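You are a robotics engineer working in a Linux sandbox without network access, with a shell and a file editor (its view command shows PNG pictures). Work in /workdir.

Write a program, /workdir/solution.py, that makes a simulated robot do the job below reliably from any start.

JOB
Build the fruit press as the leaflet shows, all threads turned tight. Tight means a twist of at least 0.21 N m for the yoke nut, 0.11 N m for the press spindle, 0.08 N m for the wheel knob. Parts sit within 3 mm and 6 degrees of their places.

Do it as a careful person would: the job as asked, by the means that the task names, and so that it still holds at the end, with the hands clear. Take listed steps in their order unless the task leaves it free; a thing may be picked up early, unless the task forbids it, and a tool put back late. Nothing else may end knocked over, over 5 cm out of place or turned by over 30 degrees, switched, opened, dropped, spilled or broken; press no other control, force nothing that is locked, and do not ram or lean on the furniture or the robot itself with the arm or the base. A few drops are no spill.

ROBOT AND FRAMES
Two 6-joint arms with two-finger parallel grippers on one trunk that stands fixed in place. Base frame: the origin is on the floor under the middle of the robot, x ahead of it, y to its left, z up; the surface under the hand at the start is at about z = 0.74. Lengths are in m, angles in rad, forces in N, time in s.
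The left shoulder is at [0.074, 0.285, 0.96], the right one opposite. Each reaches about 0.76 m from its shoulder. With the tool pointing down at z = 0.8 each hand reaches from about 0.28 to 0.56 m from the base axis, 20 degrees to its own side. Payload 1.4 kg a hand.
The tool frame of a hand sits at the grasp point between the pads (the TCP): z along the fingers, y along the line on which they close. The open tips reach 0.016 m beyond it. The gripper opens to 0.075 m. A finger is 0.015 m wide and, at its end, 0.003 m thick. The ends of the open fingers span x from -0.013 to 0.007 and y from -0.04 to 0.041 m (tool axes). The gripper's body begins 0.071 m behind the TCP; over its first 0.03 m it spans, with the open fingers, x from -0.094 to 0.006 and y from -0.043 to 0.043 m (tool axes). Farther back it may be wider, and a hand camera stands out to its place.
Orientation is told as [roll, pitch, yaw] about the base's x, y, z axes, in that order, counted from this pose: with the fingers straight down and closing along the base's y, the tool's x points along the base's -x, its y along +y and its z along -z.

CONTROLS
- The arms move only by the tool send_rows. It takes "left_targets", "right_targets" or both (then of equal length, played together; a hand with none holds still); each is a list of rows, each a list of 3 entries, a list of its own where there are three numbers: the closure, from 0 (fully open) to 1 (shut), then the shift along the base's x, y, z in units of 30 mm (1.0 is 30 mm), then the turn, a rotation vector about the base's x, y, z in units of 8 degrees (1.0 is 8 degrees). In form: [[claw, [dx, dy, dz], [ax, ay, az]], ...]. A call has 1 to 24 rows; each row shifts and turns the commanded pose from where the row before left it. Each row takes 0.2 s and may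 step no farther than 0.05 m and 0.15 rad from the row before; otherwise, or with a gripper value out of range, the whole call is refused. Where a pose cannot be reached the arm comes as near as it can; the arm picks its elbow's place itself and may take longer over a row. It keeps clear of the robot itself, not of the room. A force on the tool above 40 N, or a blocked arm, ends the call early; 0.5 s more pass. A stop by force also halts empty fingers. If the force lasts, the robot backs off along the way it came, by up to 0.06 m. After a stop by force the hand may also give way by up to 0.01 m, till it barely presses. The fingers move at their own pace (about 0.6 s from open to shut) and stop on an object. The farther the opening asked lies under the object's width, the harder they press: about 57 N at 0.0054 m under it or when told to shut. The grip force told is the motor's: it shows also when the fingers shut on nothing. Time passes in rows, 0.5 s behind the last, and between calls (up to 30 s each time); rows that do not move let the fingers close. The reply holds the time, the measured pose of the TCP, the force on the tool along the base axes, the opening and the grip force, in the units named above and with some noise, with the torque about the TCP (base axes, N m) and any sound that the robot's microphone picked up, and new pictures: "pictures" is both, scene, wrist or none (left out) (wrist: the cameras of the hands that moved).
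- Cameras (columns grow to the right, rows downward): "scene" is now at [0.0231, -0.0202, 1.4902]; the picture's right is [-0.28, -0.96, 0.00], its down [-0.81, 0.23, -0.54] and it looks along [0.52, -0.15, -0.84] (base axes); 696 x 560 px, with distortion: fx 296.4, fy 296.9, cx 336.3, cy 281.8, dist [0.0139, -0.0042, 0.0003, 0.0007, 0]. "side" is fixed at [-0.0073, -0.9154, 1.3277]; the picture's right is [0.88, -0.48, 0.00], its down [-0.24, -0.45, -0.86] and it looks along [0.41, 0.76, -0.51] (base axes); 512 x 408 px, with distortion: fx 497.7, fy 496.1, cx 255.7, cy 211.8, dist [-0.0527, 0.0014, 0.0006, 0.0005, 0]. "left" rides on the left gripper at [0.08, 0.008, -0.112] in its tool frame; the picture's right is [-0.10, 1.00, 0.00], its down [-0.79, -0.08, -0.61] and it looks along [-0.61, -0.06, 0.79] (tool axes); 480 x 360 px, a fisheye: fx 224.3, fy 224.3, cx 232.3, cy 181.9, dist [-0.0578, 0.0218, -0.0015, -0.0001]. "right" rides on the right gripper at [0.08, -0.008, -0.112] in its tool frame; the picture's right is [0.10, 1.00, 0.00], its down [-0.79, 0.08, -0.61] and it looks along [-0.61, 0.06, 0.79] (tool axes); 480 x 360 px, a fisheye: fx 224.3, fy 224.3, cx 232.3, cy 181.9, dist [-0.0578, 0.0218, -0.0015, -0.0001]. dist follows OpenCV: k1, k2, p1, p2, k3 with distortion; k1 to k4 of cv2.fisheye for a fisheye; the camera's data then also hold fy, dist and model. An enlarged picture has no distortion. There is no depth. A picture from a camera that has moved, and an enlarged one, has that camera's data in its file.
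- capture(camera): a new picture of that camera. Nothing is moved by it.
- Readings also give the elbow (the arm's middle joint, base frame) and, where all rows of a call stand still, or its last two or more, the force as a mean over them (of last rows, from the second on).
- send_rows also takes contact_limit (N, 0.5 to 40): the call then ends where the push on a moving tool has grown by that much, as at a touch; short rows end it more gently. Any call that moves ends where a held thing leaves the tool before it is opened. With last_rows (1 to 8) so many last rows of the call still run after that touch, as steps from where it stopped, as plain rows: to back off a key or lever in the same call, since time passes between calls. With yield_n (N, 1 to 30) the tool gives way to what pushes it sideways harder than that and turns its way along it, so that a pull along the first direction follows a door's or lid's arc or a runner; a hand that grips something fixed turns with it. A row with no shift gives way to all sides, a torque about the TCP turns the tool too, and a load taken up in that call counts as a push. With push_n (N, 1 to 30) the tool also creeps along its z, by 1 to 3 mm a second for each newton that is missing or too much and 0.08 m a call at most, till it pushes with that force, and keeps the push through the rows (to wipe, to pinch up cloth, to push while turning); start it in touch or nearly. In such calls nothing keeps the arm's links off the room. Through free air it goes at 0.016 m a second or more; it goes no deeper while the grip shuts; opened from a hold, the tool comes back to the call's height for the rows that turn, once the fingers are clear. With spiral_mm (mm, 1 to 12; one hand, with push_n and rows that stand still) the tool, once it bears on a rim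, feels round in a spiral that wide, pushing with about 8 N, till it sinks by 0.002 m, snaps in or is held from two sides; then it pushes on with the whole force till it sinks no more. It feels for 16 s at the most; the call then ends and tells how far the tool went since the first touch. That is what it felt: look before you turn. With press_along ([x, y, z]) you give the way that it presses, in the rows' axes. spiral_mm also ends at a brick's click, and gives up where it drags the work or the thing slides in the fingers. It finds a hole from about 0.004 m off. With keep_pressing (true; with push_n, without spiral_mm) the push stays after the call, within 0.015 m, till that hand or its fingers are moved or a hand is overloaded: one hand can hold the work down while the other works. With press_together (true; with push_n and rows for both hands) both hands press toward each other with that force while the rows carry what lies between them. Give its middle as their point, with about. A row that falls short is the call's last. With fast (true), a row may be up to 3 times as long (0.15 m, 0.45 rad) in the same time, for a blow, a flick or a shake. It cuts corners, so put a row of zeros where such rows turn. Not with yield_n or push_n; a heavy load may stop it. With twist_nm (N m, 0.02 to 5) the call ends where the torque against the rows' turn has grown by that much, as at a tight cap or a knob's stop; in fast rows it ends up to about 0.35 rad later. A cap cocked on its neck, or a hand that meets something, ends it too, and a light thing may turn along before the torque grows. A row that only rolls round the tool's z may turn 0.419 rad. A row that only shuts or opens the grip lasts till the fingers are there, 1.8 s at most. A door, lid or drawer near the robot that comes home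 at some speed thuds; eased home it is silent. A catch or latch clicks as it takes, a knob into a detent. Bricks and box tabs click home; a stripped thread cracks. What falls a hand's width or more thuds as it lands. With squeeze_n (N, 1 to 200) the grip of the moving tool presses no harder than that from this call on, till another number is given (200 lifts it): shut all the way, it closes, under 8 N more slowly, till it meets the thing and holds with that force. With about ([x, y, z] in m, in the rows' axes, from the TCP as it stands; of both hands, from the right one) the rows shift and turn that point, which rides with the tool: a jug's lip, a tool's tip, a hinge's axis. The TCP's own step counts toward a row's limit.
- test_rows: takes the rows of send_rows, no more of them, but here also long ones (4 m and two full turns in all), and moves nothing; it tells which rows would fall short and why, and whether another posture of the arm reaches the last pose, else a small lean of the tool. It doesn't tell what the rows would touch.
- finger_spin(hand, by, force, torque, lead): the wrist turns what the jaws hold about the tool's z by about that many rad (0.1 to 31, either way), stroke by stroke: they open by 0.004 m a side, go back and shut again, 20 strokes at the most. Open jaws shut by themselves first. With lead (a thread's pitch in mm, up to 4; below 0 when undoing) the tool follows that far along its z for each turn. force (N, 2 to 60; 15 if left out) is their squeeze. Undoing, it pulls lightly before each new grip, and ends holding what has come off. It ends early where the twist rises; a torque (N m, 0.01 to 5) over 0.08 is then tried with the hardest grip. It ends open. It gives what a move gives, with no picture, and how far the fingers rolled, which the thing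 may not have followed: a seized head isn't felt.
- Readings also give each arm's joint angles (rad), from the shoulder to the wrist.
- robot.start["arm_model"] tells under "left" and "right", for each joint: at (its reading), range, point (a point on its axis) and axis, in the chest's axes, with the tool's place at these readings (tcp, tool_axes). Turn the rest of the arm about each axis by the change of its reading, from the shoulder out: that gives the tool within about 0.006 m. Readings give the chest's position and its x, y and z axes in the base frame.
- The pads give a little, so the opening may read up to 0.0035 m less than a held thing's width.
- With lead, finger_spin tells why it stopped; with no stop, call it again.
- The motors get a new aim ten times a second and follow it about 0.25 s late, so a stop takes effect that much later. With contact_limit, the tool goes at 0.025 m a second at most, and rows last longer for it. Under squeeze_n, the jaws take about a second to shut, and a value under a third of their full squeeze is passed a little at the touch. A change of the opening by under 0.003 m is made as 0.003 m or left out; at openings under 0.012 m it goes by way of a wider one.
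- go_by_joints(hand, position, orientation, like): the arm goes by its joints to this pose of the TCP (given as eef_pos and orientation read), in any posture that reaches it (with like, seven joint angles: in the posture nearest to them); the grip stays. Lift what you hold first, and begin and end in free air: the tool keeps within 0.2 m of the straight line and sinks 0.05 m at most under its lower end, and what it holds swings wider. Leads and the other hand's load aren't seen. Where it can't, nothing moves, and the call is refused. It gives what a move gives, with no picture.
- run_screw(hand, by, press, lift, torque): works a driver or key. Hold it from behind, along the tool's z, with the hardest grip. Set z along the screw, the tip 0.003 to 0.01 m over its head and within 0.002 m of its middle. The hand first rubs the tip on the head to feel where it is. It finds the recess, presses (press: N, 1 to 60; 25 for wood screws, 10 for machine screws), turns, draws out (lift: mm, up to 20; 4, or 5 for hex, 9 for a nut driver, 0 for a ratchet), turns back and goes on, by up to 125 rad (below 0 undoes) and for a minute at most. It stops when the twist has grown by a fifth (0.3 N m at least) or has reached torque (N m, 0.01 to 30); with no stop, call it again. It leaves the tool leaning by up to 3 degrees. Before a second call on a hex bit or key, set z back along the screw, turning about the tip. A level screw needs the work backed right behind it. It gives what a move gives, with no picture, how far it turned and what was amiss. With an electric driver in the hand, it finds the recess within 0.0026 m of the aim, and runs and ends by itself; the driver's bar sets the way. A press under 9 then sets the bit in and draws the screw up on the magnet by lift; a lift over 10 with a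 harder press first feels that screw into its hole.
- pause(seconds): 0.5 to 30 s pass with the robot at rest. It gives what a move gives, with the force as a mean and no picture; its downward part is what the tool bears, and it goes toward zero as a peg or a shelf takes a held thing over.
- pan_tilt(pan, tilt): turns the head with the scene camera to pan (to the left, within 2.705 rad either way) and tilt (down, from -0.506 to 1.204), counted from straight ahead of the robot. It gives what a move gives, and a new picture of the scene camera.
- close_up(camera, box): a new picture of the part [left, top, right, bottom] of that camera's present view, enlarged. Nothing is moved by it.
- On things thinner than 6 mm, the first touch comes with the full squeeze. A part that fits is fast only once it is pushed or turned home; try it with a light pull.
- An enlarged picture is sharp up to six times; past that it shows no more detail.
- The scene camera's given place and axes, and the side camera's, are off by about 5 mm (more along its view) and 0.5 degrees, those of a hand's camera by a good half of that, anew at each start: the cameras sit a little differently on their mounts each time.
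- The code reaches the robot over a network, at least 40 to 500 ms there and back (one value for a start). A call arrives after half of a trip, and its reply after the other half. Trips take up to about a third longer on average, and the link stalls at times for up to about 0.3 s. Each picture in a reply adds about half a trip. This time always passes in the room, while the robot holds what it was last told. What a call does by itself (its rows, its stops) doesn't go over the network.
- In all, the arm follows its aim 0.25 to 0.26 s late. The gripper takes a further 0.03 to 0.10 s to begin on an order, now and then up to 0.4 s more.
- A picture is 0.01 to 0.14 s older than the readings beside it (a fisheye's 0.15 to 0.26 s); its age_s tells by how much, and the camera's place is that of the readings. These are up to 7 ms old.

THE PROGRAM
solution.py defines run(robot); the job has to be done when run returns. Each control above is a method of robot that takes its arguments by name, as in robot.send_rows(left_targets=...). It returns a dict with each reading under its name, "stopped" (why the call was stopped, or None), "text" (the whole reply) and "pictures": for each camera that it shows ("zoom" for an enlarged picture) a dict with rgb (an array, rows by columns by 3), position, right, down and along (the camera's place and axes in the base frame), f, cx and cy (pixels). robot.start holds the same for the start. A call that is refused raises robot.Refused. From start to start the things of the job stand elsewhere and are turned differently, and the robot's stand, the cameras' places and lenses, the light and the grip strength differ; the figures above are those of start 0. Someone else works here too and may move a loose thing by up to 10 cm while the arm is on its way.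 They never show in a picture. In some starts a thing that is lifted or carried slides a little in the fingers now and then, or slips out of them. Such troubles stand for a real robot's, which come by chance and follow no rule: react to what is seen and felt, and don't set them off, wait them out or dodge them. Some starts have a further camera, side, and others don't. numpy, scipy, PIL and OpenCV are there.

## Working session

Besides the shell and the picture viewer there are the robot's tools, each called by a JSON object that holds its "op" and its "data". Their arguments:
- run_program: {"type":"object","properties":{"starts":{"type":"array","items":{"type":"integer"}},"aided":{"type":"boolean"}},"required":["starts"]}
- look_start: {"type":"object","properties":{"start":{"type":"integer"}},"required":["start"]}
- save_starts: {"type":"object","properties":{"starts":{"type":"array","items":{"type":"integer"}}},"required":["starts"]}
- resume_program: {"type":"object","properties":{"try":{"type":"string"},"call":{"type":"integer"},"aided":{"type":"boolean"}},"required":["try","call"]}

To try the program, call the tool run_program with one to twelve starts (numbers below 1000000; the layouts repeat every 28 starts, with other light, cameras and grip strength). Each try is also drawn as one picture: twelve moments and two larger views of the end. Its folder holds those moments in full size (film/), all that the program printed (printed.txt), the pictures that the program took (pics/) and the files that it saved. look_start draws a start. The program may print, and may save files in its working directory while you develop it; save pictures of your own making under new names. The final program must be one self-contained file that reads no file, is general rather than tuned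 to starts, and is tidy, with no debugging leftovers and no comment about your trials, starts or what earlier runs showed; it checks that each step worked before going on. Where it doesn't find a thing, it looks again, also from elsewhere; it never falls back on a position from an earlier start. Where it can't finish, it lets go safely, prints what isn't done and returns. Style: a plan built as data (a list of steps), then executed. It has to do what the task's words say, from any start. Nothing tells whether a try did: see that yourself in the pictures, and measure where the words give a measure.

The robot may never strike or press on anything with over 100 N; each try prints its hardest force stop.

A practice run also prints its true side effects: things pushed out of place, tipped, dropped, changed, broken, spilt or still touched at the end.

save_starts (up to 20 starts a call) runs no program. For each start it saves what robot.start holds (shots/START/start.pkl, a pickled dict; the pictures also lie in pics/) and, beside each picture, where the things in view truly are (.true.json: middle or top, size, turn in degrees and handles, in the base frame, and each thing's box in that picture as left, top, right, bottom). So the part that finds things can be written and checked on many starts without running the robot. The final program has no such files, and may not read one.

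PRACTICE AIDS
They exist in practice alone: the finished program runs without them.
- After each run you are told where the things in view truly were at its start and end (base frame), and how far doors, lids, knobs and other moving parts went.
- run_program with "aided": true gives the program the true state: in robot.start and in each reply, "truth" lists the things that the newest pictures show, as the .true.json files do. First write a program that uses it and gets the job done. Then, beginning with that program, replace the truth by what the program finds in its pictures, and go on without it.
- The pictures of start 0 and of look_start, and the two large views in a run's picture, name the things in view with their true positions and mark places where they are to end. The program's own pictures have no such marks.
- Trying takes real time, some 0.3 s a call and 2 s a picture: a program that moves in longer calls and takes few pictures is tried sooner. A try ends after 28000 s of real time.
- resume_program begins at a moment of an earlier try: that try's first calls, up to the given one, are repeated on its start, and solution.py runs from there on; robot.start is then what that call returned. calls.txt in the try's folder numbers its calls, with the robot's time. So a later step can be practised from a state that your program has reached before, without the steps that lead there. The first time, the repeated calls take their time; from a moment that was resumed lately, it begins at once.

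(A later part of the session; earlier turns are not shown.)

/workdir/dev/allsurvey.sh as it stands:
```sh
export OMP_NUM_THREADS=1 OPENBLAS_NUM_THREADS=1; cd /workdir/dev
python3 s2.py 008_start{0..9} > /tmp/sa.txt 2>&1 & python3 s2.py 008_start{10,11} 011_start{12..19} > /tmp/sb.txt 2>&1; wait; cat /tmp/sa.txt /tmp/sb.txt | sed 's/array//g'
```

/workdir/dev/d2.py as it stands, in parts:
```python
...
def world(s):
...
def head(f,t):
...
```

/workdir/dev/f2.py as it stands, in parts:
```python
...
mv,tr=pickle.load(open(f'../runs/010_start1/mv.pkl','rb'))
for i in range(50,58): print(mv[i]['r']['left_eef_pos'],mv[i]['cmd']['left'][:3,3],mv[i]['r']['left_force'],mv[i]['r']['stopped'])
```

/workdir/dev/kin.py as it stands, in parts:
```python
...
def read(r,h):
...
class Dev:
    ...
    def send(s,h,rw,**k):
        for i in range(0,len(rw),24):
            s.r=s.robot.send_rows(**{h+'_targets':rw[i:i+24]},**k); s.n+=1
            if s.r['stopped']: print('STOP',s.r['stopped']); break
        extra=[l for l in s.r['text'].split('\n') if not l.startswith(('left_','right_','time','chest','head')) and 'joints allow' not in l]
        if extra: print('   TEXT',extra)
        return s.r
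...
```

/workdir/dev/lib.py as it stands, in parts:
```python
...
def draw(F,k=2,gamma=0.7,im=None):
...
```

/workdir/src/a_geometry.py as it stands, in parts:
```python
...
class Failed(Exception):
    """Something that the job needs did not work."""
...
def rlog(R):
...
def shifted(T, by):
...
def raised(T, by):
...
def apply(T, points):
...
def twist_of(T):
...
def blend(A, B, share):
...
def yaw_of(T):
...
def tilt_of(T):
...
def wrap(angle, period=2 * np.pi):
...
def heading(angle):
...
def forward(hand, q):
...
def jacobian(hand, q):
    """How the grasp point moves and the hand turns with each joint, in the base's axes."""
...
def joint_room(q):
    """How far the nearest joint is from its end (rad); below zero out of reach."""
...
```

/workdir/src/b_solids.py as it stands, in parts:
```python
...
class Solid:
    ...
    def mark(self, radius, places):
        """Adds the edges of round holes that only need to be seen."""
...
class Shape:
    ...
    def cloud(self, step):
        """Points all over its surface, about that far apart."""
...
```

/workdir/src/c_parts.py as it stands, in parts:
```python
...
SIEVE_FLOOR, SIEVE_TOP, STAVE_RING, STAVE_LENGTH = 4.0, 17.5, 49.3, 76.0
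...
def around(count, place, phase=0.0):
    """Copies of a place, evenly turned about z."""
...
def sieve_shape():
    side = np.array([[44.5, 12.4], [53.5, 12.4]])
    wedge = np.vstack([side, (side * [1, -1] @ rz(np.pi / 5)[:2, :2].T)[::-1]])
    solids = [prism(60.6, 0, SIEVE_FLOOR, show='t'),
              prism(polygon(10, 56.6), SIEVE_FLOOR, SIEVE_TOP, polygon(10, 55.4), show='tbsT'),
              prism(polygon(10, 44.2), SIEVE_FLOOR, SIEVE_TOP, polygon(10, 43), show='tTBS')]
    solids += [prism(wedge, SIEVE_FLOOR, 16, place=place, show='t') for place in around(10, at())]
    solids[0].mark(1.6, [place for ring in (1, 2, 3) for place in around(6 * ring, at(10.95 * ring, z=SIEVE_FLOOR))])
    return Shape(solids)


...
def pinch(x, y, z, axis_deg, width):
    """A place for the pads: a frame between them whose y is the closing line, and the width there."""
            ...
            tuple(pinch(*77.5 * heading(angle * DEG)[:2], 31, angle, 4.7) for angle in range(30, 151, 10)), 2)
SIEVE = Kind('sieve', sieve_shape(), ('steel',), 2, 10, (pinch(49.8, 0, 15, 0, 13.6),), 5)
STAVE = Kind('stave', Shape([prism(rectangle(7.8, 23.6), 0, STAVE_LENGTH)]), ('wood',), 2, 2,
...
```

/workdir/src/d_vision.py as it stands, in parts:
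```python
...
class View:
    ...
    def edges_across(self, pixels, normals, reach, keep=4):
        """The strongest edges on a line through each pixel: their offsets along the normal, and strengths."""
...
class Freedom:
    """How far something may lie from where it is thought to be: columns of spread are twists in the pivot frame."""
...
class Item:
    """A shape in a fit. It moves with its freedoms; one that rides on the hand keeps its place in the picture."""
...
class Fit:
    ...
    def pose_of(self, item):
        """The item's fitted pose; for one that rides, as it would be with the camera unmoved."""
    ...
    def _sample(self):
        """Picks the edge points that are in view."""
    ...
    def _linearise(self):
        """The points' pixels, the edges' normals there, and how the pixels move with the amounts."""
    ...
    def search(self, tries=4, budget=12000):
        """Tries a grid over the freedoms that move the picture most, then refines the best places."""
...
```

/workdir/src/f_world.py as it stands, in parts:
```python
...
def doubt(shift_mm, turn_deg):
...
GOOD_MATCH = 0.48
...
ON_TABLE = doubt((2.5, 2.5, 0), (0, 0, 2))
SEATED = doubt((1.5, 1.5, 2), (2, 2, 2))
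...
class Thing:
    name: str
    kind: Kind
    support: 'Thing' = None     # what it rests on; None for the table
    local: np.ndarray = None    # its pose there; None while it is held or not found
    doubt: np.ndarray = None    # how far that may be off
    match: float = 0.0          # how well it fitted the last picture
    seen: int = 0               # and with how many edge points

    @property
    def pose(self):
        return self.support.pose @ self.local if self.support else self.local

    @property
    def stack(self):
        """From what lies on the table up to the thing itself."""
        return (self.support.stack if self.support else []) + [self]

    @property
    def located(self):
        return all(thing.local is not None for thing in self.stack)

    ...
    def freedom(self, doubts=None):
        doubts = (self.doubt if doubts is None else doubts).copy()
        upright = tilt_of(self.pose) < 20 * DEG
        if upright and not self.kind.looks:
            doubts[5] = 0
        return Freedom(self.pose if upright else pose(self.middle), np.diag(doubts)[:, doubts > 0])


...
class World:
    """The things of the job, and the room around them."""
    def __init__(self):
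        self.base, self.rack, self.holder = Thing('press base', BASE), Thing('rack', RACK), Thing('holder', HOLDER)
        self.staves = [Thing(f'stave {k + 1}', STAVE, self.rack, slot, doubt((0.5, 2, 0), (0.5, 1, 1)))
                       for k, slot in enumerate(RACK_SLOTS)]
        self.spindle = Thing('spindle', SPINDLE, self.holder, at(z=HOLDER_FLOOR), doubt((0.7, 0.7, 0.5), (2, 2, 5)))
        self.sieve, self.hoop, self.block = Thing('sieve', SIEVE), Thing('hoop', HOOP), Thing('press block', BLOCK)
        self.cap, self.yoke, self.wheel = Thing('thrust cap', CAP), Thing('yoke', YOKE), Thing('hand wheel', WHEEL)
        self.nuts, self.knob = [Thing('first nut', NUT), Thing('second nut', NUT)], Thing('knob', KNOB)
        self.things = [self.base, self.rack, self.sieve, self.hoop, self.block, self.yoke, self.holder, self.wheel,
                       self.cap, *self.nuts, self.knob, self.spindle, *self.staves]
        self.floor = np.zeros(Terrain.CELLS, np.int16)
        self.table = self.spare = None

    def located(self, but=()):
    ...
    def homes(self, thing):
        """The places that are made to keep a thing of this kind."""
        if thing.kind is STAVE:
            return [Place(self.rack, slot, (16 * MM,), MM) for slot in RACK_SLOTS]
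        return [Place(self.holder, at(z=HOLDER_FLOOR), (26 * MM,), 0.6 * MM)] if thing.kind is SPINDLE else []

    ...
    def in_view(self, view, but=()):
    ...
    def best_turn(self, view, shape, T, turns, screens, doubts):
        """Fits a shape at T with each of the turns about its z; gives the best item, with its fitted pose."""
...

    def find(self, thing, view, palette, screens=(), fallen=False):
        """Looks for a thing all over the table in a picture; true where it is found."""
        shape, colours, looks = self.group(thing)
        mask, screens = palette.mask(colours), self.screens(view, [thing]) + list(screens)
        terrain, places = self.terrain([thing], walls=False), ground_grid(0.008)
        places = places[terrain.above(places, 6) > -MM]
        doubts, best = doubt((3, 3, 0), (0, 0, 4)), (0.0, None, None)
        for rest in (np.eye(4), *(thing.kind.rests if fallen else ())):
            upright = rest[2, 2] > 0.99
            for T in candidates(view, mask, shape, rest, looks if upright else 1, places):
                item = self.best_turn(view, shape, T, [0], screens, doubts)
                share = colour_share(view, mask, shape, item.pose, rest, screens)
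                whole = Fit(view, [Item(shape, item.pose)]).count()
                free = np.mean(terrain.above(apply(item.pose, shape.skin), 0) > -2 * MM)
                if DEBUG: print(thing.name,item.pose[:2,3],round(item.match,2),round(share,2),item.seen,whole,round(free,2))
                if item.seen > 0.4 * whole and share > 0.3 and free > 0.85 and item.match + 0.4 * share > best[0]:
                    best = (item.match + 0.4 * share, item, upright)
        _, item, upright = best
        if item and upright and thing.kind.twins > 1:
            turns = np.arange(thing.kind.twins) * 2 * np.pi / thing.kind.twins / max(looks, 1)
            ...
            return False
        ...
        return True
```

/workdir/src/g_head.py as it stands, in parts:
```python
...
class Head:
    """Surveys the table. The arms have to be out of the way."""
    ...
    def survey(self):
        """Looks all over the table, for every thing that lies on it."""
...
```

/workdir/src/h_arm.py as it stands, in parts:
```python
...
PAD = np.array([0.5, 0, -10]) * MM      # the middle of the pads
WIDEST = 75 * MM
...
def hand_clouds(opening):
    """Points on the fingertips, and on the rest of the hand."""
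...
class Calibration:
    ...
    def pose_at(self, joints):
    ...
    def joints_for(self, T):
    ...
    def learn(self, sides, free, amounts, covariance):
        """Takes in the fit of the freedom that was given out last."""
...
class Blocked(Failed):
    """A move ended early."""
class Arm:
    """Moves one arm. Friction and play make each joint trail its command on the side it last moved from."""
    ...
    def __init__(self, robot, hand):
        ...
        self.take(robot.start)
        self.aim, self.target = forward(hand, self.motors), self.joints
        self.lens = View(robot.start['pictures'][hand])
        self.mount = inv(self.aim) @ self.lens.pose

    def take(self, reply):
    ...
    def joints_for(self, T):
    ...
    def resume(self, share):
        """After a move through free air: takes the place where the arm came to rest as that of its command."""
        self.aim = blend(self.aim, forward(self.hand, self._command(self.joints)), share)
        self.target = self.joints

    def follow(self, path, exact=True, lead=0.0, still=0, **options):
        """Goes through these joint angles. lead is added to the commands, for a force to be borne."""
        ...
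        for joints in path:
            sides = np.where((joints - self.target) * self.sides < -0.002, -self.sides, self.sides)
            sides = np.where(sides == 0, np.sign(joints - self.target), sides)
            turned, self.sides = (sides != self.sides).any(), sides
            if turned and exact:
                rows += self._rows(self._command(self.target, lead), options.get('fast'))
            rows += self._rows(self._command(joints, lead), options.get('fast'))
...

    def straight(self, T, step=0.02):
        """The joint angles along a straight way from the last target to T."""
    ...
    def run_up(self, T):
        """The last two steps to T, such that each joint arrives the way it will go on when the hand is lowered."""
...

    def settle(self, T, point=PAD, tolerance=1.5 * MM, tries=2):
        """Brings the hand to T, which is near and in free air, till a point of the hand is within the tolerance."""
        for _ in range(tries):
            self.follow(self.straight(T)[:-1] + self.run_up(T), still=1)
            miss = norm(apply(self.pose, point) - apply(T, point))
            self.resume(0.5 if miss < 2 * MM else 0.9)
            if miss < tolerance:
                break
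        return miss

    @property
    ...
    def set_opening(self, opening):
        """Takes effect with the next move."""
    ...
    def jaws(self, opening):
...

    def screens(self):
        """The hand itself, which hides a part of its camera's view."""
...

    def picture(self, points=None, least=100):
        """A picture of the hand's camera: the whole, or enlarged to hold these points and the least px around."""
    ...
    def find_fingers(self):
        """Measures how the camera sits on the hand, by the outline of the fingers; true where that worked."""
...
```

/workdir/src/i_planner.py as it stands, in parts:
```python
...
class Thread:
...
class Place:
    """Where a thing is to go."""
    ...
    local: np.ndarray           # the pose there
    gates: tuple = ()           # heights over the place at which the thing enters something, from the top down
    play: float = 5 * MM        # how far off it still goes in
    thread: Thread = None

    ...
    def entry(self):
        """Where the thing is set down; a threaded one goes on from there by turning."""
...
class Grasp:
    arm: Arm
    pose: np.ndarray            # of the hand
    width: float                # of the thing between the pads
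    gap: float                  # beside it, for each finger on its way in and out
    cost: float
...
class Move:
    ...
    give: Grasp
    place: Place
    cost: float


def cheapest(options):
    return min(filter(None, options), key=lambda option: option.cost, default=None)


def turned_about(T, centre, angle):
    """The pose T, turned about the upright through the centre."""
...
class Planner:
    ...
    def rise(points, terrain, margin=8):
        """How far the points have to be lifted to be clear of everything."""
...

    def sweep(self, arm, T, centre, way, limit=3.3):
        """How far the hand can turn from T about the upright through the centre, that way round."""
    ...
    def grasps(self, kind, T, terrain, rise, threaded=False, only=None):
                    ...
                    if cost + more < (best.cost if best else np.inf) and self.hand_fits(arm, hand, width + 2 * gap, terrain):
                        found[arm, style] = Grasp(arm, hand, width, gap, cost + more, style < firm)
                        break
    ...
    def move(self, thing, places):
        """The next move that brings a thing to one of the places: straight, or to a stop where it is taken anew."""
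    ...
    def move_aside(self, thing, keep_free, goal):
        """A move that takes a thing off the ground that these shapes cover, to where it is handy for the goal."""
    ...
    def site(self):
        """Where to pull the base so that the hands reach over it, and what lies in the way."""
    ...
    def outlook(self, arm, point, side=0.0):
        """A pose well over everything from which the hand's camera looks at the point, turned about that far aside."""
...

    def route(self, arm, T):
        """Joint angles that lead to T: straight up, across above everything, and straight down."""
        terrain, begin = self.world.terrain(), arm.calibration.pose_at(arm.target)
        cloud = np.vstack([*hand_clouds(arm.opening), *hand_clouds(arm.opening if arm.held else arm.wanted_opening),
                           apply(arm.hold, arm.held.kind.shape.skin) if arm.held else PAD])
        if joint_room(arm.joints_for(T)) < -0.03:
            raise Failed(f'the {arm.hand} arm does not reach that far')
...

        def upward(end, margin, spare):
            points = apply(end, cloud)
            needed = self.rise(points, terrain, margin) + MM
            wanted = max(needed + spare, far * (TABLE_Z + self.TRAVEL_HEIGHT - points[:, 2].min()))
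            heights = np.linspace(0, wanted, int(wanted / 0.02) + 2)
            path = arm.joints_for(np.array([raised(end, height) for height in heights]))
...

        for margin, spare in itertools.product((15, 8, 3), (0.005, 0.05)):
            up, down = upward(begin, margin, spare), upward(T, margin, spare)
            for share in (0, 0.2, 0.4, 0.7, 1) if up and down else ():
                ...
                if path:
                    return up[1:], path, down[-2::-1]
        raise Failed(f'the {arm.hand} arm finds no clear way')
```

```bash
cd /workdir; python3 - <<'E'
p='/workdir/src/h_arm.py'; s=open(p).read()
s=s.replace("""        self.aim, self.target = forward(hand, self.motors), self.joints
""","""        self.aim, self.target, self.farthest = forward(hand, self.motors), self.joints, self.joints
""")
s=s.replace("""        self.target = self.joints

    def follow""","""        self.target = self.farthest = self.joints

    def follow""")
s=s.replace("""            sides = np.where((joints - self.target) * self.sides < -0.002, -self.sides, self.sides)
            sides = np.where(sides == 0, np.sign(joints - self.target), sides)
            turned, self.sides = (sides != self.sides).any(), sides
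            if turned and exact:
""","""            sides = np.where((joints - self.farthest) * self.sides < -0.002, -self.sides, self.sides)
            sides = np.where(sides == 0, np.sign(joints - self.target), sides)
            self.farthest = np.where((joints - self.farthest) * sides > 0, joints, self.farthest)
            turned, self.sides = (sides != self.sides).any(), sides
            if turned and exact:
""")
s=s.replace("""    def settle(self, T, point=PAD, tolerance=1.5 * MM, tries=2):
        \"\"\"Brings the hand to T, which is near and in free air, till a point of the hand is within the tolerance.\"\"\"
        for _ in range(tries):
            self.follow(self.straight(T)[:-1] + self.run_up(T), still=1)
            miss = norm(apply(self.pose, point) - apply(T, point))
            self.resume(0.5 if miss < 2 * MM else 0.9)
            if miss < tolerance:
                break
        return miss
""","""    def miss(self, T):
        \"\"\"How far the pads, and what they hold, are from where they would be with the hand at T.\"\"\"
        points = np.vstack([PAD, apply(self.hold, self.held.kind.shape.skin[::9])]) if self.held else PAD[None]
        return norm(apply(self.pose, points) - apply(T, points), axis=1).max()

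    def arrive(self, path, T):
        \"\"\"Goes along the path and on to T, which is in free air.\"\"\"
        self.follow([*path, *self.run_up(T)], exact=False, still=1)
        self.resume(0.4 if self.miss(T) < 2.5 * MM else 0.8)

    def settle(self, T, tolerance=2 * MM, tries=2):
        \"\"\"Brings the hand straight to T, which is in free air, till it is within the tolerance.\"\"\"
        for _ in range(tries):
            self.arrive(self.straight(T)[:-1], T)
            if self.miss(T) < tolerance:
                break
""")
s=s.replace("""    @property
    def wanted_opening(self):
        return (1 - self.closure) * WIDEST

""","")
s=s.replace("""    def screens(self):""","""    def cloud(self, opening=None):
        \"\"\"Points all over the hand and what it holds.\"\"\"
        held = [apply(self.hold, self.held.kind.shape.skin)] if self.held else []
        return np.vstack([*hand_clouds(opening or self.opening), *held])

    def screens(self):""")
open(p,'w').write(s)

p='/workdir/src/i_planner.py'; s=open(p).read()
s=s.replace("""    gates: tuple = ()           # heights over the place at which the thing enters something, from the top down
    play: float = 5 * MM        # how far off it still goes in
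""","""    gates: tuple = ()           # where the thing enters something on its way down: height over the place, and play
""")
s=s.replace("def route(self, arm, T):","def route(self, arm, T, opening=None):")
s=s.replace("""        cloud = np.vstack([*hand_clouds(arm.opening), *hand_clouds(arm.opening if arm.held else arm.wanted_opening),
                           apply(arm.hold, arm.held.kind.shape.skin) if arm.held else PAD])
""","""        cloud = arm.cloud(opening)
""")
s=s.replace("""        def upward(end, margin, spare):
            points = apply(end, cloud)
""","""        def upward(end, cloud, margin, spare):
            points = apply(end, cloud)
""")
s=s.replace("up, down = upward(begin, margin, spare), upward(T, margin, spare)","up, down = upward(begin, arm.cloud(), margin, spare), upward(T, cloud, margin, spare)")
s=s.replace("needed = self.rise(points, terrain, margin) + MM","needed = self.rise(points, terrain, margin)")
s=s.replace("for margin, spare in itertools.product((15, 8, 3), (0.005, 0.05)):","for margin, spare in itertools.product((15, 8, 3), (0.0, 0.05)):")
s=s.replace("heights = np.linspace(0, wanted, int(wanted / 0.02) + 2)","heights = np.linspace(0, wanted, int(np.ceil(wanted / 0.02)) + 1)")
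s=s.replace("return up[1:], path, down[-2::-1]","return up[1:], path + down[::-1] * (len(down) > 1)")
open(p,'w').write(s)
p='/workdir/src/f_world.py'; s=open(p).read()
s=s.replace("Place(self.rack, slot, (16 * MM,), MM)","Place(self.rack, slot, ((16 * MM, MM),))").replace("(26 * MM,), 0.6 * MM)","((26 * MM, 0.6 * MM),))")
open(p,'w').write(s)
E
cat > src/k_plan.py <<'E'


# ---------------------------------------------------------------- the plan

@dataclass
class Step:
    text: str
    thing: Thing
    places: list                # any of these that is still free will do


def make_plan(world):
    """The steps of the leaflet, in its order."""
    def places(support, poses, gates_mm, thread=None):
        return [Place(support, local, tuple(np.array(gates_mm) * MM), thread) for local in poses]
    base, sieve, spindle = world.base, world.sieve, world.spindle
    pocket_depth, cap_top = SIEVE_TOP - SIEVE_FLOOR, DISH_FLOOR + SIEVE_FLOOR + BLOCK_TOP - CAP_SOCKET + CAP_HEIGHT
    pockets = places(sieve, around(10, at(STAVE_RING, z=SIEVE_FLOOR)), [(STAVE_LENGTH, 4), (pocket_depth, 1)])
    studs = places(base, around(2, at(POST_X, z=POST_SHOULDER + YOKE_TOP)), [(0, 0.6)],
                   Thread(0.21, (STUD_TOP - POST_SHOULDER - YOKE_TOP) * MM, 1.5 * MM))
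    spindle_thread = Thread(0.11, (POST_SHOULDER + BUSH_TOP - THREAD_FOOT - cap_top) * MM, 4 * MM)
    knob_thread = Thread(0.08, (SPINDLE_TOP - HEX_TOP - HUB_TOP) * MM, 1.5 * MM)
    return [
        Step('lay the sieve in the dish', sieve, places(base, [at(z=DISH_FLOOR)], [(4.1, 1.5)])),
        *[Step(f'stand {stave.name} in a pocket', stave, pockets)
          for stave in sorted(world.staves, key=lambda stave: -stave.middle[0])],
        Step('set the hoop over the staves', world.hoop,
             places(sieve, [at(z=SIEVE_FLOOR + STAVE_LENGTH - HOOP_SKIRT)], [(HOOP_SKIRT, 1.5)])),
        Step('lower the block into the basket', world.block,
             places(sieve, [at(z=SIEVE_FLOOR)], [(STAVE_LENGTH + 3, 3), (pocket_depth, 2.5)])),
        Step('set the cap on the block', world.cap, places(world.block, [at(z=BLOCK_TOP - CAP_SOCKET)], [(CAP_SOCKET, 1)])),
        Step('lay the yoke on the posts', world.yoke,
             places(base, [at(z=POST_SHOULDER)], [(STUD_TOP - POST_SHOULDER, 0.6)])),
        *[Step(f'screw the {nut.name} tight', nut, studs) for nut in world.nuts],
        Step('screw the spindle down tight', spindle, places(base, [at(z=cap_top)], [(THREAD_FOOT, 1)], spindle_thread)),
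        Step('set the wheel on the spindle', world.wheel,
             places(spindle, [at(z=HEX_TOP)], [(SPINDLE_TOP - HEX_TOP, 2.5), (SQUARE_TOP - HEX_TOP, 0.6)])),
        Step('screw the knob tight', world.knob, places(spindle, [at(z=HEX_TOP + HUB_TOP)], [(0, 0.6)], knob_thread))]
E
cat > src/j_job.py <<'E'


# ---------------------------------------------------------------- doing the steps

class Missing(Failed):
    """A thing is not where it was thought to be."""

    def __init__(self, thing):
        super().__init__(f'the {thing.name} is not where it was')
        self.thing = thing


class Job:
    PARKED = {'left': np.array([-0.35, -0.3, 0.97, 1.37, 0, 0]), 'right': np.array([0, -0.3, 0.97, 1.37, 0, 0])}
    HOLD_DOUBT = doubt((1.5, 0.7, 1.2), (1.5, 3, 1.5))
    HOVER, PRESS = 5 * MM, 3 * MM
    PROBES = [(0, 0), (0, 0)] + [radius * heading(2.4 * k)[:2] for k, radius in enumerate(np.sqrt(np.linspace(0.5, 6, 22)))]

    def __init__(self, robot):
        self.world, self.arms = World(), [Arm(robot, hand) for hand in HANDS]
        self.head, self.planner = Head(robot, self.world), Planner(self.world, self.arms)
        self.filled = {}

    # ---- getting about

    def travel(self, arm, T, opening=None):
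        for other in self.arms:
            if other is not arm:
                self.park(other)
        up, onward = self.planner.route(arm, T, opening)
        if up:
            arm.follow(up)
        if opening:
            arm.set_opening(opening)
        arm.arrive(onward[:-1], T)

    def park(self, arm):
        if not arm.parked:
            up, onward = self.planner.route(arm, arm.calibration.pose_at(self.PARKED[arm.hand]))
            if up:
                arm.follow(up)
            arm.follow(onward, exact=False)
            arm.parked = True

    # ---- looking

    def look(self, arm, wanted=(), points=None):
        """Takes a picture with the hand's camera and learns from it where the hand, its load and the things are."""
        view = arm.picture(points)
        camera = arm.calibration.freedom(arm.motors, arm.sides)
        view.pose, screens = arm.pose @ arm.mount, arm.screens()
        if arm.held:
            self.find_load(arm, view, screens)
            screens.append(Item(arm.held.kind.shape, arm.pose @ arm.hold, rides=True))
        fit = self.world.fit(view, camera, screens, wanted)
        if fit:
            mine = fit.columns[camera]
            arm.calibration.learn(arm.sides, camera, fit.amounts[mine], fit.covariance[mine, mine])
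            view.pose = arm.pose @ arm.mount
        return view

    def find_load(self, arm, view, screens):
        """Measures how the thing in the hand lies there."""
        if arm.opening < arm.held_width - 4.5 * MM:
            raise Blocked(f'the {arm.held.name} has slipped out of the {arm.hand} hand')
        for scale in (1, 3.5):
            spread = np.diag(self.HOLD_DOUBT * [scale, 1, scale, 1, scale, 1])
            item = Item(arm.held.kind.shape, arm.pose @ arm.hold, (Freedom(arm.pose @ pose(PAD), spread),))
            fit = Fit(view, [item], None, screens).search()
            if item.seen >= 12 and item.match >= GOOD_MATCH:
                arm.hold = inv(arm.pose) @ fit.pose_of(item)
                return

    def sight(self, arm, thing, points):
        """A look that has to show the thing."""
        thing.doubt = np.maximum(thing.doubt, (thing.doubt > 0) * doubt(0.7, 0.4) * (thing.support is None))
        for points in (points, None):
            self.look(arm, [thing], points)
            if thing.seen >= 12 and thing.match >= GOOD_MATCH:
                return
        raise Missing(thing)

    def calibrate(self, arm):
        """Looks at the things on the arm's side from a few places, which shows the errors of its joints."""
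        near = sorted(self.world.located(), key=lambda thing: norm(thing.middle - SHOULDER[arm.hand]))
        middle = np.mean([thing.middle for thing in near[:4]] + [self.world.base.middle] * 3, 0)
        for side in (0, 0.9, -0.9, 0.4, -0.4):
            T = self.planner.outlook(arm, middle, side)
            if T is not None and arm.calibration.looks < 3:
                self.travel(arm, T, 0.07)
                self.look(arm)
        if arm.calibration.looks < 2:
            raise Failed(f'the {arm.hand} camera does not show the parts')

    def prepare(self):
        for arm in self.arms:
            arm.find_fingers()
            arm.follow(np.linspace(arm.joints, self.PARKED[arm.hand], 14)[1:], exact=False)
            arm.parked = True
        self.head.survey()

    # ---- taking and putting

    def reach_for(self, thing, grasp):
        """Brings the open fingers around a thing and shuts them; gives the thing's pose in the hand."""
        arm, hold = grasp.arm, inv(grasp.pose) @ thing.pose
        if arm.calibration.looks < 2:
            self.calibrate(arm)

        def over(height):
            return raised(thing.pose @ inv(hold), height)
        terrain = self.world.terrain()
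        low = self.planner.rise(apply(over(0), hand_clouds(grasp.opening)[0]), terrain, 15) - 5 * MM
        high = max(low, self.planner.headroom(arm, over(0), arm.cloud(grasp.opening), terrain))
        self.travel(arm, over(high), grasp.opening)
        for height in (high, low, low):
            self.sight(arm, thing, np.vstack([apply(thing.pose, thing.kind.shape.skin[::5]), arm.pose[:3, 3]]))
            miss = arm.miss(over(low))
            if miss > 0.25 * grasp.gap:
                arm.settle(over(low), 0.3 * grasp.gap)
            if miss < 2 * grasp.gap:
                break
        arm.follow(arm.straight(over(0), 8 * MM), still=1)
        if arm.miss(over(0)) > 4 * MM:
            raise Blocked(f'the fingers do not get around the {thing.name}')
        arm.resume(1.0)
        hold = inv(arm.pose) @ thing.pose
        arm.jaws(0)
        if not -4.5 * MM < arm.opening - grasp.width < 2.5 * MM:
            arm.jaws(grasp.opening)
            raise Missing(thing)
        return shifted(hold, [0, (inv(grasp.pose) @ grasp.thing_pose)[1, 3] - hold[1, 3], 0])

    def pick(self, thing, grasp):
        arm = grasp.arm
        arm.hold = self.reach_for(thing, grasp)
        arm.held, arm.held_width, thing.local = thing, grasp.width, None

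    def put(self, thing, grasp, place):
        arm, shape = grasp.arm, thing.kind.shape
        fold = inv(place.entry) @ grasp.thing_pose

        def over(height, aside=(0, 0)):
            seat = shifted(place.entry @ fold, np.r_[aside, height])
            return self.planner.holding(arm, seat, grasp)

        def look(height):
            points = apply(place.entry @ fold, shape.skin[::5])
            points = np.vstack([points + UP * height, points, apply(arm.pose @ arm.hold, shape.skin[::5])])
            points = np.vstack([points[points[:, 2] < points[:, 2].min() + height + 0.03], arm.pose[:3, 3]])
            if place.support:
                self.sight(arm, place.support, points)
            else:
                self.look(arm, (), points)

        def lower(height, aside=(0, 0)):
            """Gives how high over its place the thing has come to rest."""
            arm.follow(arm.straight(over(height, aside), 5 * MM), still=1)
            return (arm.pose @ arm.hold)[2, 3] - place.entry[2, 3]
        top = max([0, *(gate for gate, _ in place.gates)]) + self.HOVER
        high = max(top, self.planner.headroom(arm, over(0), arm.cloud(), self.world.terrain()))
        self.travel(arm, over(high))
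        look(high)
        aside = (0, 0)
        for gate, play in place.gates or ((0, 5 * MM),):
            for attempt, probe in enumerate(self.PROBES):
                aside = np.array(probe) * min(play, 1.2 * MM)
                arm.settle(over(gate + self.HOVER, aside), max(play, 1.2 * MM))
                if attempt % 4 == 0 and (play < 3 * MM or attempt):
                    look(gate + self.HOVER)
                    if arm.miss(over(gate + self.HOVER, aside)) > max(0.7 * play, 0.8 * MM):
                        arm.settle(over(gate + self.HOVER, aside), max(play, 1.2 * MM))
                if gate < 2 * MM or lower(gate - 7 * MM, aside) < gate - min(3.5 * MM, gate / 2):
                    break
            else:
                raise Failed(f'the {thing.name} does not go in')
        if lower(-self.PRESS, aside) > 2.5 * MM:
            raise Failed(f'the {thing.name} does not go all the way down')
        if place.thread:
            self.screw(arm, grasp, place)
        self.release(arm, grasp.opening, place.pose @ fold, place.support)
        self.back_off(arm, thing)

    def release(self, arm, opening, T, support):
        arm.resume(1.0)
        arm.jaws(opening)
        arm.held.put(T, support, SEATED if support else ON_TABLE)
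        arm.held = None

    def back_off(self, arm, thing):
        """Lifts the open hand off a thing and looks at it."""
        height = self.planner.rise(apply(arm.pose, hand_clouds(arm.opening)[0]), self.world.terrain(), 15)
        T = raised(arm.pose, height)
        arm.follow(arm.straight(T, 8 * MM), still=1)
        self.sight(arm, thing, apply(thing.pose, thing.kind.shape.skin[::5]))

    def carry(self, thing, move):
        self.pick(thing, move.take)
        self.put(thing, move.give, move.place)

    def screw(self, arm, grasp, place):
        raise Failed('no screwing yet')

    # ---- the base

    def bring_base_near(self):
        base = self.world.base
        for _ in range(3):
            goal, in_way = self.planner.site()
            if np.allclose(goal, base.pose):
                return
            way = [(BASE.shape, blend(base.pose, goal, share)) for share in np.linspace(0, 1, 7)]
            for thing in in_way:
                self.carry(thing, self.planner.move_aside(thing, way, goal[:3, 3]))
            self.pull(self.planner.pull(goal), goal[:3, 3] - base.pose[:3, 3])

    def pull(self, grasp, shift):
        """Drags the base by its rim, with a pull that grows till it follows."""
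        arm, base = grasp.arm, self.world.base
        self.reach_for(base, grasp)
        start, before, way, force, done = arm.pose, base.pose, shift / norm(shift), 6.0, 0.0
        for _ in range(30):
            aim = min(done + 0.02, norm(shift))
            joints = arm.joints_for(shifted(start, way * aim))
            arm.follow([joints], lead=jacobian(arm.hand, joints)[:3].T @ way * force / arm.STIFFNESS, still=1)
            done = (arm.pose[:3, 3] - start[:3, 3]) @ way
            force += (aim - done) * 130
            if done > norm(shift) - 4 * MM or force > 30:
                break
        arm.follow([arm.joints_for(shifted(start, way * done))], still=1)
        base.put(shifted(before, (arm.pose[:3, 3] - start[:3, 3]) * [1, 1, 0]), None, doubt((4, 4, 0), (0, 0, 4)))
        arm.resume(1.0)
        arm.jaws(grasp.opening)
        self.back_off(arm, base)

    # ---- the steps

    def sits(self, thing, place):
        if not thing.located or thing.support is not place.support:
            return False
        off = inv(place.local) @ thing.local
        askew = abs(wrap(yaw_of(off), 2 * np.pi / thing.kind.folds)) if thing.kind.looks and not place.thread else 0
        return norm(off[:3, 3]) < 2.8 * MM and max(tilt_of(off), askew) < 5.5 * DEG

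    def do(self, step):
        thing = step.thing
        free = [place for place in step.places if self.filled.get(place, thing) is thing]
        for _ in range(4):
            self.carry(thing, self.planner.move(thing, free))
            for place in free:
                if self.sits(thing, place):
                    self.filled[place] = thing
                    return
        raise Failed(f'the {thing.name} does not come to sit in its place')
E
python3 - <<'E'
p='/workdir/src/i_planner.py'; s=open(p).read()
s=s.replace("""    pose: np.ndarray            # of the hand
""","""    pose: np.ndarray            # of the hand
    thing_pose: np.ndarray      # of the thing, turned by whichever of its folds suits the hand
""")
s=s.replace("Grasp(arm, hand, width, gap,","Grasp(arm, hand, hand @ inv(holds[style]), width, gap,")
s=s.replace("""    def sweep(self""","""    def headroom(self, arm, T, cloud, terrain):
        \"\"\"How high over T the hand is well clear of everything, as far as it reaches.\"\"\"
        heights = np.linspace(0, self.rise(apply(T, cloud), terrain, 15), 12)
        room = joint_room(arm.joints_for(np.array([raised(T, height) for height in heights])))
        return heights[np.argmax(np.r_[room[1:], -1] < 0.01)]

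    @staticmethod
    def holding(arm, T, grasp):
        \"\"\"The pose of the hand at which the thing in it is at T; a round thing may be turned any way.\"\"\"
        hand = T @ inv(arm.hold)
        return hand if arm.held.kind.looks else turned_about(hand, T[:3, 3], yaw_of(grasp.pose @ inv(hand)))

    def sweep(self""")
open(p,'w').write(s)
E
```

```text
(no output)
```

```bash
cd /workdir; python3 - <<'E'
p='/workdir/src/i_planner.py'; s=open(p).read()
s=s.replace("""    thing_pose: np.ndarray      # of the thing, turned by whichever of its folds suits the hand
""","""    turn: float                 # of the pinch about the thing's z, a multiple of its fold
""")
s=s.replace("Grasp(arm, hand, hand @ inv(holds[style]), width, gap,","Grasp(arm, hand, 2 * np.pi * fold / kind.folds, width, gap,")
s=s.replace("""    place: Place
    cost: float
""","""    place: Place
    cost: float

    @property
    def fold(self):
        \"\"\"How the thing will be turned in its place.\"\"\"
        return at(R=rz(self.give.turn - self.take.turn))
""")
open(p,'w').write(s)

p='/workdir/src/c_parts.py'; s=open(p).read()
s=s.replace("""    solids[0].mark(1.6, [place for ring in (1, 2, 3) for place in around(6 * ring, at(10.95 * ring, z=SIEVE_FLOOR))])
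""","")
s=s.replace("('steel',), 2, 10, (pinch(49.8, 0, 15, 0, 13.6),), 5)","('steel',), 10, 10, (pinch(49.8, 0, 15, 0, 13.6),))")
open(p,'w').write(s)

p='/workdir/src/f_world.py'; s=open(p).read()
s=s.replace("doubt((0.7, 0.7, 0.5), (2, 2, 5)))","doubt((0.7, 0.7, 0.5), (2, 2, 45)))")
s=s.replace("""    seen: int = 0               # and with how many edge points
""","""    seen: int = 0               # and with how many edge points
    tight: bool = False

    @property
    def shown(self):
        return self.seen >= 12 and self.match >= GOOD_MATCH
""")
s=s.replace("""        if upright and not self.kind.looks:""","""        if upright and (not self.kind.looks or doubts[5] > 20 * DEG):""")
s=s.replace("""    def find(self, thing""","""    def find_turn(self, thing, view, screens):
        \"\"\"Tries a thing at all its turns in a picture that shows it from near by.\"\"\"
        turns = np.arange(thing.kind.twins) * 2 * np.pi / thing.kind.twins / thing.kind.looks
        doubts = np.r_[thing.doubt[:5], 5 * DEG]
        item = self.best_turn(view, thing.kind.shape, thing.pose, turns, self.screens(view, [thing]) + screens, doubts)
        if item.match >= GOOD_MATCH:
            thing.put(item.pose, thing.support, doubts)

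    def find(self, thing""")
open(p,'w').write(s)

p='/workdir/src/j_job.py'; s=open(p).read()
s=s.replace("        self.filled = {}\n","")
a=s.index("    def sight(self"); b=s.index("    def calibrate")
s=s[:a]+'''    def sight(self, arm, thing, points):
        """A look that has to show the thing, or something that rests on it."""
        root = thing.stack[0]
        root.doubt = np.maximum(root.doubt, (root.doubt > 0) * doubt(0.7, 0.4))
        for points in (points, None):
            view = self.look(arm, thing.stack, points)
            if thing.doubt[5] > 20 * DEG:
                self.world.find_turn(thing, view, arm.screens())
            if any(other.shown for other in self.world.things if thing in other.stack):
                return
        raise Missing(thing)

'''+s[b:]
s=s.replace("""        for height in (high, low, low):
            self.sight(arm, thing, np.vstack([apply(thing.pose, thing.kind.shape.skin[::5]), arm.pose[:3, 3]]))
""","""        for _ in range(3):
            self.sight(arm, thing, np.vstack([apply(thing.pose, thing.kind.shape.skin[::5]), arm.pose[:3, 3]]))
            change = twist_of(inv(grasp.pose) @ over(0))
            if norm(change[:3]) > 15 * MM or norm(change[3:]) > 7 * DEG:
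                return None
""")
s=s.replace("""        \"\"\"Brings the open fingers around a thing and shuts them; gives the thing's pose in the hand.\"\"\"""","""        \"\"\"Shuts the fingers on a thing; gives its pose in the hand, or None where it lies too unlike what was planned.\"\"\"""")
s=s.replace("        hold = inv(arm.pose) @ thing.pose\n        arm.jaws(0)","        aside = apply(inv(arm.pose) @ over(0), PAD) - PAD\n        arm.jaws(0)")
s=s.replace("""        return shifted(hold, [0, (inv(grasp.pose) @ grasp.thing_pose)[1, 3] - hold[1, 3], 0])

    def pick(self, thing, grasp):
        arm = grasp.arm
        arm.hold = self.reach_for(thing, grasp)
        arm.held, arm.held_width, thing.local = thing, grasp.width, None

    def put(self, thing, grasp, place):
        arm, shape = grasp.arm, thing.kind.shape
        fold = inv(place.entry) @ grasp.thing_pose
""","""        return shifted(hold, aside * [1, 0, 1])

    def put(self, thing, move):
        arm, grasp, place, fold, shape = move.give.arm, move.give, move.place, move.fold, thing.kind.shape
""")
s=s.replace("self.sight(arm, place.support, points)","self.sight(arm, place.support.stack[0], points)")
s=s.replace("""        self.pick(thing, move.take)
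        self.put(thing, move.give, move.place)
""","""        arm = move.take.arm
        arm.hold = self.reach_for(thing, move.take)
        if arm.hold is not None:
            arm.held, arm.held_width, thing.local = thing, move.take.width, None
            self.put(thing, move)
""")
s=s.replace("        self.reach_for(base, grasp)\n","        if self.reach_for(base, grasp) is None:\n            return\n")
a=s.index("    def do(self, step)")
s=s[:a]+'''    def done(self, step):
        return any(self.sits(step.thing, place) and (step.thing.tight or not place.thread) for place in step.places)

    def do(self, step):
        thing = step.thing
        free = [place for place in step.places
                if not any(self.sits(other, place) for other in self.world.things if other is not thing)]
        for _ in range(5):
            if self.done(step):
                return
            self.carry(thing, self.planner.move(thing, free))
        raise Failed(f'the {thing.name} does not come to sit in its place')
'''
open(p,'w').write(s)
E
cat > dev/wrap.py <<'E'
import lib
from lib import *
import gzip,hashlib,traceback
KINDS={k.name:k for k in vars(lib).values() if isinstance(k,Kind)}
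G=dict(n=0,job=None,fits=[],last=None,pic=0)
def log(*a): print(f"[{G['n']}]",*a,flush=True)
class Proxy:
    def __init__(s,r): s._r=r; s.start=r.start; s.Refused=r.Refused
    def __getattr__(s,name):
        f=getattr(s._r,name)
        def g(**k):
            r=f(**k); G['n']+=1; G['last']=r
            extra=[l for l in r.get('text','').split('\n') if not l.startswith(('left_','right_','time','chest','head')) and 'joints allow' not in l and 'icture' not in l and l.strip()]
            if extra or r.get('stopped'): log('TEXT',r.get('stopped'),' | '.join(extra)[:400])
            return r
        return g
def key(r): return hashlib.md5(repr([r['time'],list(r['left_eef_pos']),list(r['right_eef_pos'])]).encode()).hexdigest()[:12]
def save(tag,extra=None):
    job=G['job']
    for a in job.arms: a.lens.rgb=a.lens.gx=a.lens.gy=None
    class P(pickle.Pickler):
        def persistent_id(s,o): return 'robot' if isinstance(o,Proxy) else o.name if isinstance(o,Kind) and o.name in KINDS else None
    os.makedirs('/workdir/states',exist_ok=True); k=key(G['last'])
    with gzip.open(f'/workdir/states/{k}.pkl','wb',1) as f: P(f).dump((job,G['n'],extra))
    log('STATE',tag,k,'t',G['last']['time'])
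def load(k,robot=None):
    class P(pickle.Unpickler):
        def persistent_load(s,i): return robot if i=='robot' else KINDS[i]
    with gzip.open(f'/workdir/states/{k}.pkl','rb') as f: return P(f).load()
def hook(cls,name,before=None,after=None):
    f=getattr(cls,name)
    def g(s,*a,**k):
        if before: before(s,*a,**k)
        r=f(s,*a,**k)
        if after: after(s,r,*a,**k)
        return r
    setattr(cls,name,g)
def fmt(x,d=1): return '('+' '.join(f'{v:.{d}f}' for v in x)+')'
def sent(a,r,rows,**k):
    T=a.calibration.pose_at(a.target); P=a.pose
    log(f' {a.hand[0]} rows{len(rows)} z{(P[2,3]-TABLE_Z)*1e3:.0f} lag',fmt((apply(P,PAD)-apply(T,PAD))*1e3),fmt(np.degrees(rlog(P[:3,:3]@T[:3,:3].T))),'F',fmt(a.force,0),'M',fmt(a.moment,2),f'w{a.opening*1e3:.1f}')
def refined(f,r,*a,**k):
    if f not in G['fits']: G['fits'].append(f)
def before_look(j,arm,*a,**k):
    G['fits']=[]; G['was']=(arm.pose,arm.hold,{t:t.pose for t in j.world.located()}); G['t0']=time.process_time()
def after_look(j,view,arm,wanted=(),points=None):
    P,H,was=G['was']; ts=[t for t in j.world.things if t.seen>=12 and t.located]; ts=sorted(ts,key=lambda t:(t not in wanted,-t.seen))[:6]
    s=' '.join(f"{t.name.split()[-1]}:{t.seen}/{t.match:.2f}"+(fmt((t.middle-apply(was[t],t.kind.shape.centre))*1e3) if t in wanted else '') for t in ts)
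    mine=[f for f in G['fits'] if f.camera is None]
    h=f" held {mine[-1].items[0].seen}/{mine[-1].items[0].match:.2f} d"+fmt(twist_of(pose(-PAD)@arm.hold@inv(H)@pose(PAD))*U) if arm.held and mine else ''
    log(' LOOK',arm.hand[0],'corr',fmt((arm.pose[:3,3]-P[:3,3])*1e3),fmt(np.degrees(rlog(arm.pose[:3,:3]@P[:3,:3].T))),s+h,f"{time.process_time()-G['t0']:.1f}s")
    items=[Item(t.kind.shape,t.pose) for t in j.world.in_view(view)]+([Item(arm.held.kind.shape,arm.pose@arm.hold)] if arm.held else [])
    if items:
        F=Fit(view,items,None,arm.screens()); F._sample()
        if len(F.owner):
            px,nn,_=F._linearise(); wh,st=view.edges_across(px,nn,2.5); F.hits=(np.minimum(2*st,1)*np.exp(-.5*(wh/.9)**2)).max(1)
        os.makedirs('ov',exist_ok=True); cv2.imwrite(f"ov/{G['n']:04d}.jpg",draw(F,1.5),[1,88])
hook(Arm,'_send',after=sent); hook(Fit,'refine',after=refined); hook(Job,'look',before_look,after_look)
def bcarry(j,thing,m): log('CARRY',thing.name,m.take.arm.hand,f'tilt {np.degrees(tilt_of(m.take.pose)):.0f}/{np.degrees(tilt_of(m.give.pose)):.0f} gaps {m.take.gap*1e3:.0f}/{m.give.gap*1e3:.0f} cost {m.cost:.1f} to',m.place.support.name if m.place.support else 'table',fmt(m.place.local[:3,3]*1e3,0)); save('carry')
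def acarry(j,r,thing,m):
    if thing.located: log('PLACED',thing.name,fmt(twist_of(inv(m.place.pose@m.fold)@thing.pose)*U))
hook(Job,'carry',bcarry,acarry)
hook(Job,'put',lambda j,t,m:save('put',(t,m)))
hook(Job,'screw',lambda j,*a:save('screw',a))
hook(Job,'pull',lambda j,g,s:(log('PULL',fmt(s*1e3)),save('pull')))
hook(Arm,'find_fingers',after=lambda a,r:log('fingers',a.hand,r,fmt(a.mount[:3,3]*1e3)))
def begin(robot):
    robot=Proxy(robot); G['last']=robot.start
    if robot.start['time']==0:
        job=G['job']=Job(robot); job.prepare(); log('missing',[t.name for t in job.world.things if not t.located]); save('prepared'); return job,None
    job,G['n'],extra=load(key(robot.start),robot); G['job']=job; return job,extra
E
cat > solution.py <<'E'
import sys
sys.path.insert(0,'/workdir/dev')
from wrap import *
def run(robot):
    job,extra=begin(robot)
    try:
        job.bring_base_near()
        for step in make_plan(job.world)[:4]:
            log('STEP',step.text); job.do(step)
    except Exception: traceback.print_exc(file=sys.stdout)
E
bash dev/allsurvey.sh | cut -c1-110; cd dev; python3 -c "import wrap"
```

```text
008_start0 6.3 missing [] match 85 90 70 86 92 92 87 81 91 85 72 86 52 70 77 80 70 76 73 74 73 77 74 yaw 75 er
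008_start1 5.7 missing ['thrust cap'] match 85 90 73 82 93 94 88 79 0 74 68 85 52 78 80 78 79 86 77 91 85 70 5
008_start2 5.7 missing [] match 87 89 73 86 92 94 92 79 89 81 78 87 55 83 91 90 89 80 81 80 77 76 80 yaw 89 er
008_start3 5.3 missing [] match 85 91 72 86 93 92 86 81 89 78 74 83 56 79 79 81 74 75 78 79 72 66 66 yaw 72 er
008_start4 5.8 missing [] match 86 92 69 87 93 93 90 80 92 76 77 85 49 82 76 80 72 73 82 81 78 78 82 yaw 92 er
008_start5 5.4 missing [] match 85 91 70 81 89 93 87 80 86 73 67 75 44 78 73 77 81 85 69 64 59 68 74 yaw 72 er
008_start6 6.1 missing [] match 86 91 73 84 93 91 86 79 90 77 71 88 48 76 72 71 73 74 75 53 59 72 63 yaw 83 er
008_start7 5.1 missing ['thrust cap', 'second nut', 'knob'] match 87 91 69 86 92 90 89 82 0 81 0 0 51 72 75 73
008_start8 5.1 missing [] match 87 90 76 87 92 93 95 82 92 82 76 86 57 77 74 83 70 76 75 76 69 70 77 yaw 71 er
008_start9 5.2 missing [] match 86 93 73 85 90 95 90 81 88 84 75 85 49 74 94 90 83 82 83 82 82 81 84 yaw 72 er
008_start10 5.5 missing [] match 86 93 70 84 90 93 90 80 84 75 71 84 47 82 85 82 81 77 79 81 80 81 75 yaw 71 e
008_start11 5.4 missing [] match 87 93 70 85 91 89 87 79 93 77 73 84 52 71 75 74 73 77 76 76 75 72 81 yaw 89 e
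011_start12 8.5 missing ['hand wheel'] match 86 93 74 82 89 90 90 0 91 81 74 85 51 78 66 65 59 65 76 71 70 69 
011_start13 8.4 missing [] match 86 92 68 87 92 92 88 79 89 83 75 81 44 86 82 83 82 87 82 87 83 83 80 yaw 72 e
011_start14 6.6 missing [] match 84 91 69 86 93 92 89 78 90 70 66 86 52 79 76 85 78 63 62 63 59 63 66 yaw 71 e
011_start15 8.0 missing [] match 85 92 70 83 93 92 89 79 86 78 73 84 47 76 79 78 77 82 68 78 78 81 81 yaw 71 e
011_start16 6.9 missing [] match 87 92 68 85 93 91 85 83 88 79 76 83 46 79 72 69 64 78 80 82 81 75 73 yaw 72 e
011_start17 7.7 missing [] match 85 93 69 81 92 93 91 81 84 72 72 84 53 84 85 82 80 86 81 82 80 79 79 yaw 71 e
011_start18 6.9 missing [] match 85 92 68 77 90 92 89 81 88 73 72 85 55 76 70 73 75 71 72 69 53 60 63 yaw 76 e
011_start19 6.9 missing [] match 87 92 74 88 93 95 86 83 89 78 77 87 55 81 74 85 83 81 79 78 81 79 83 yaw 79 e
```

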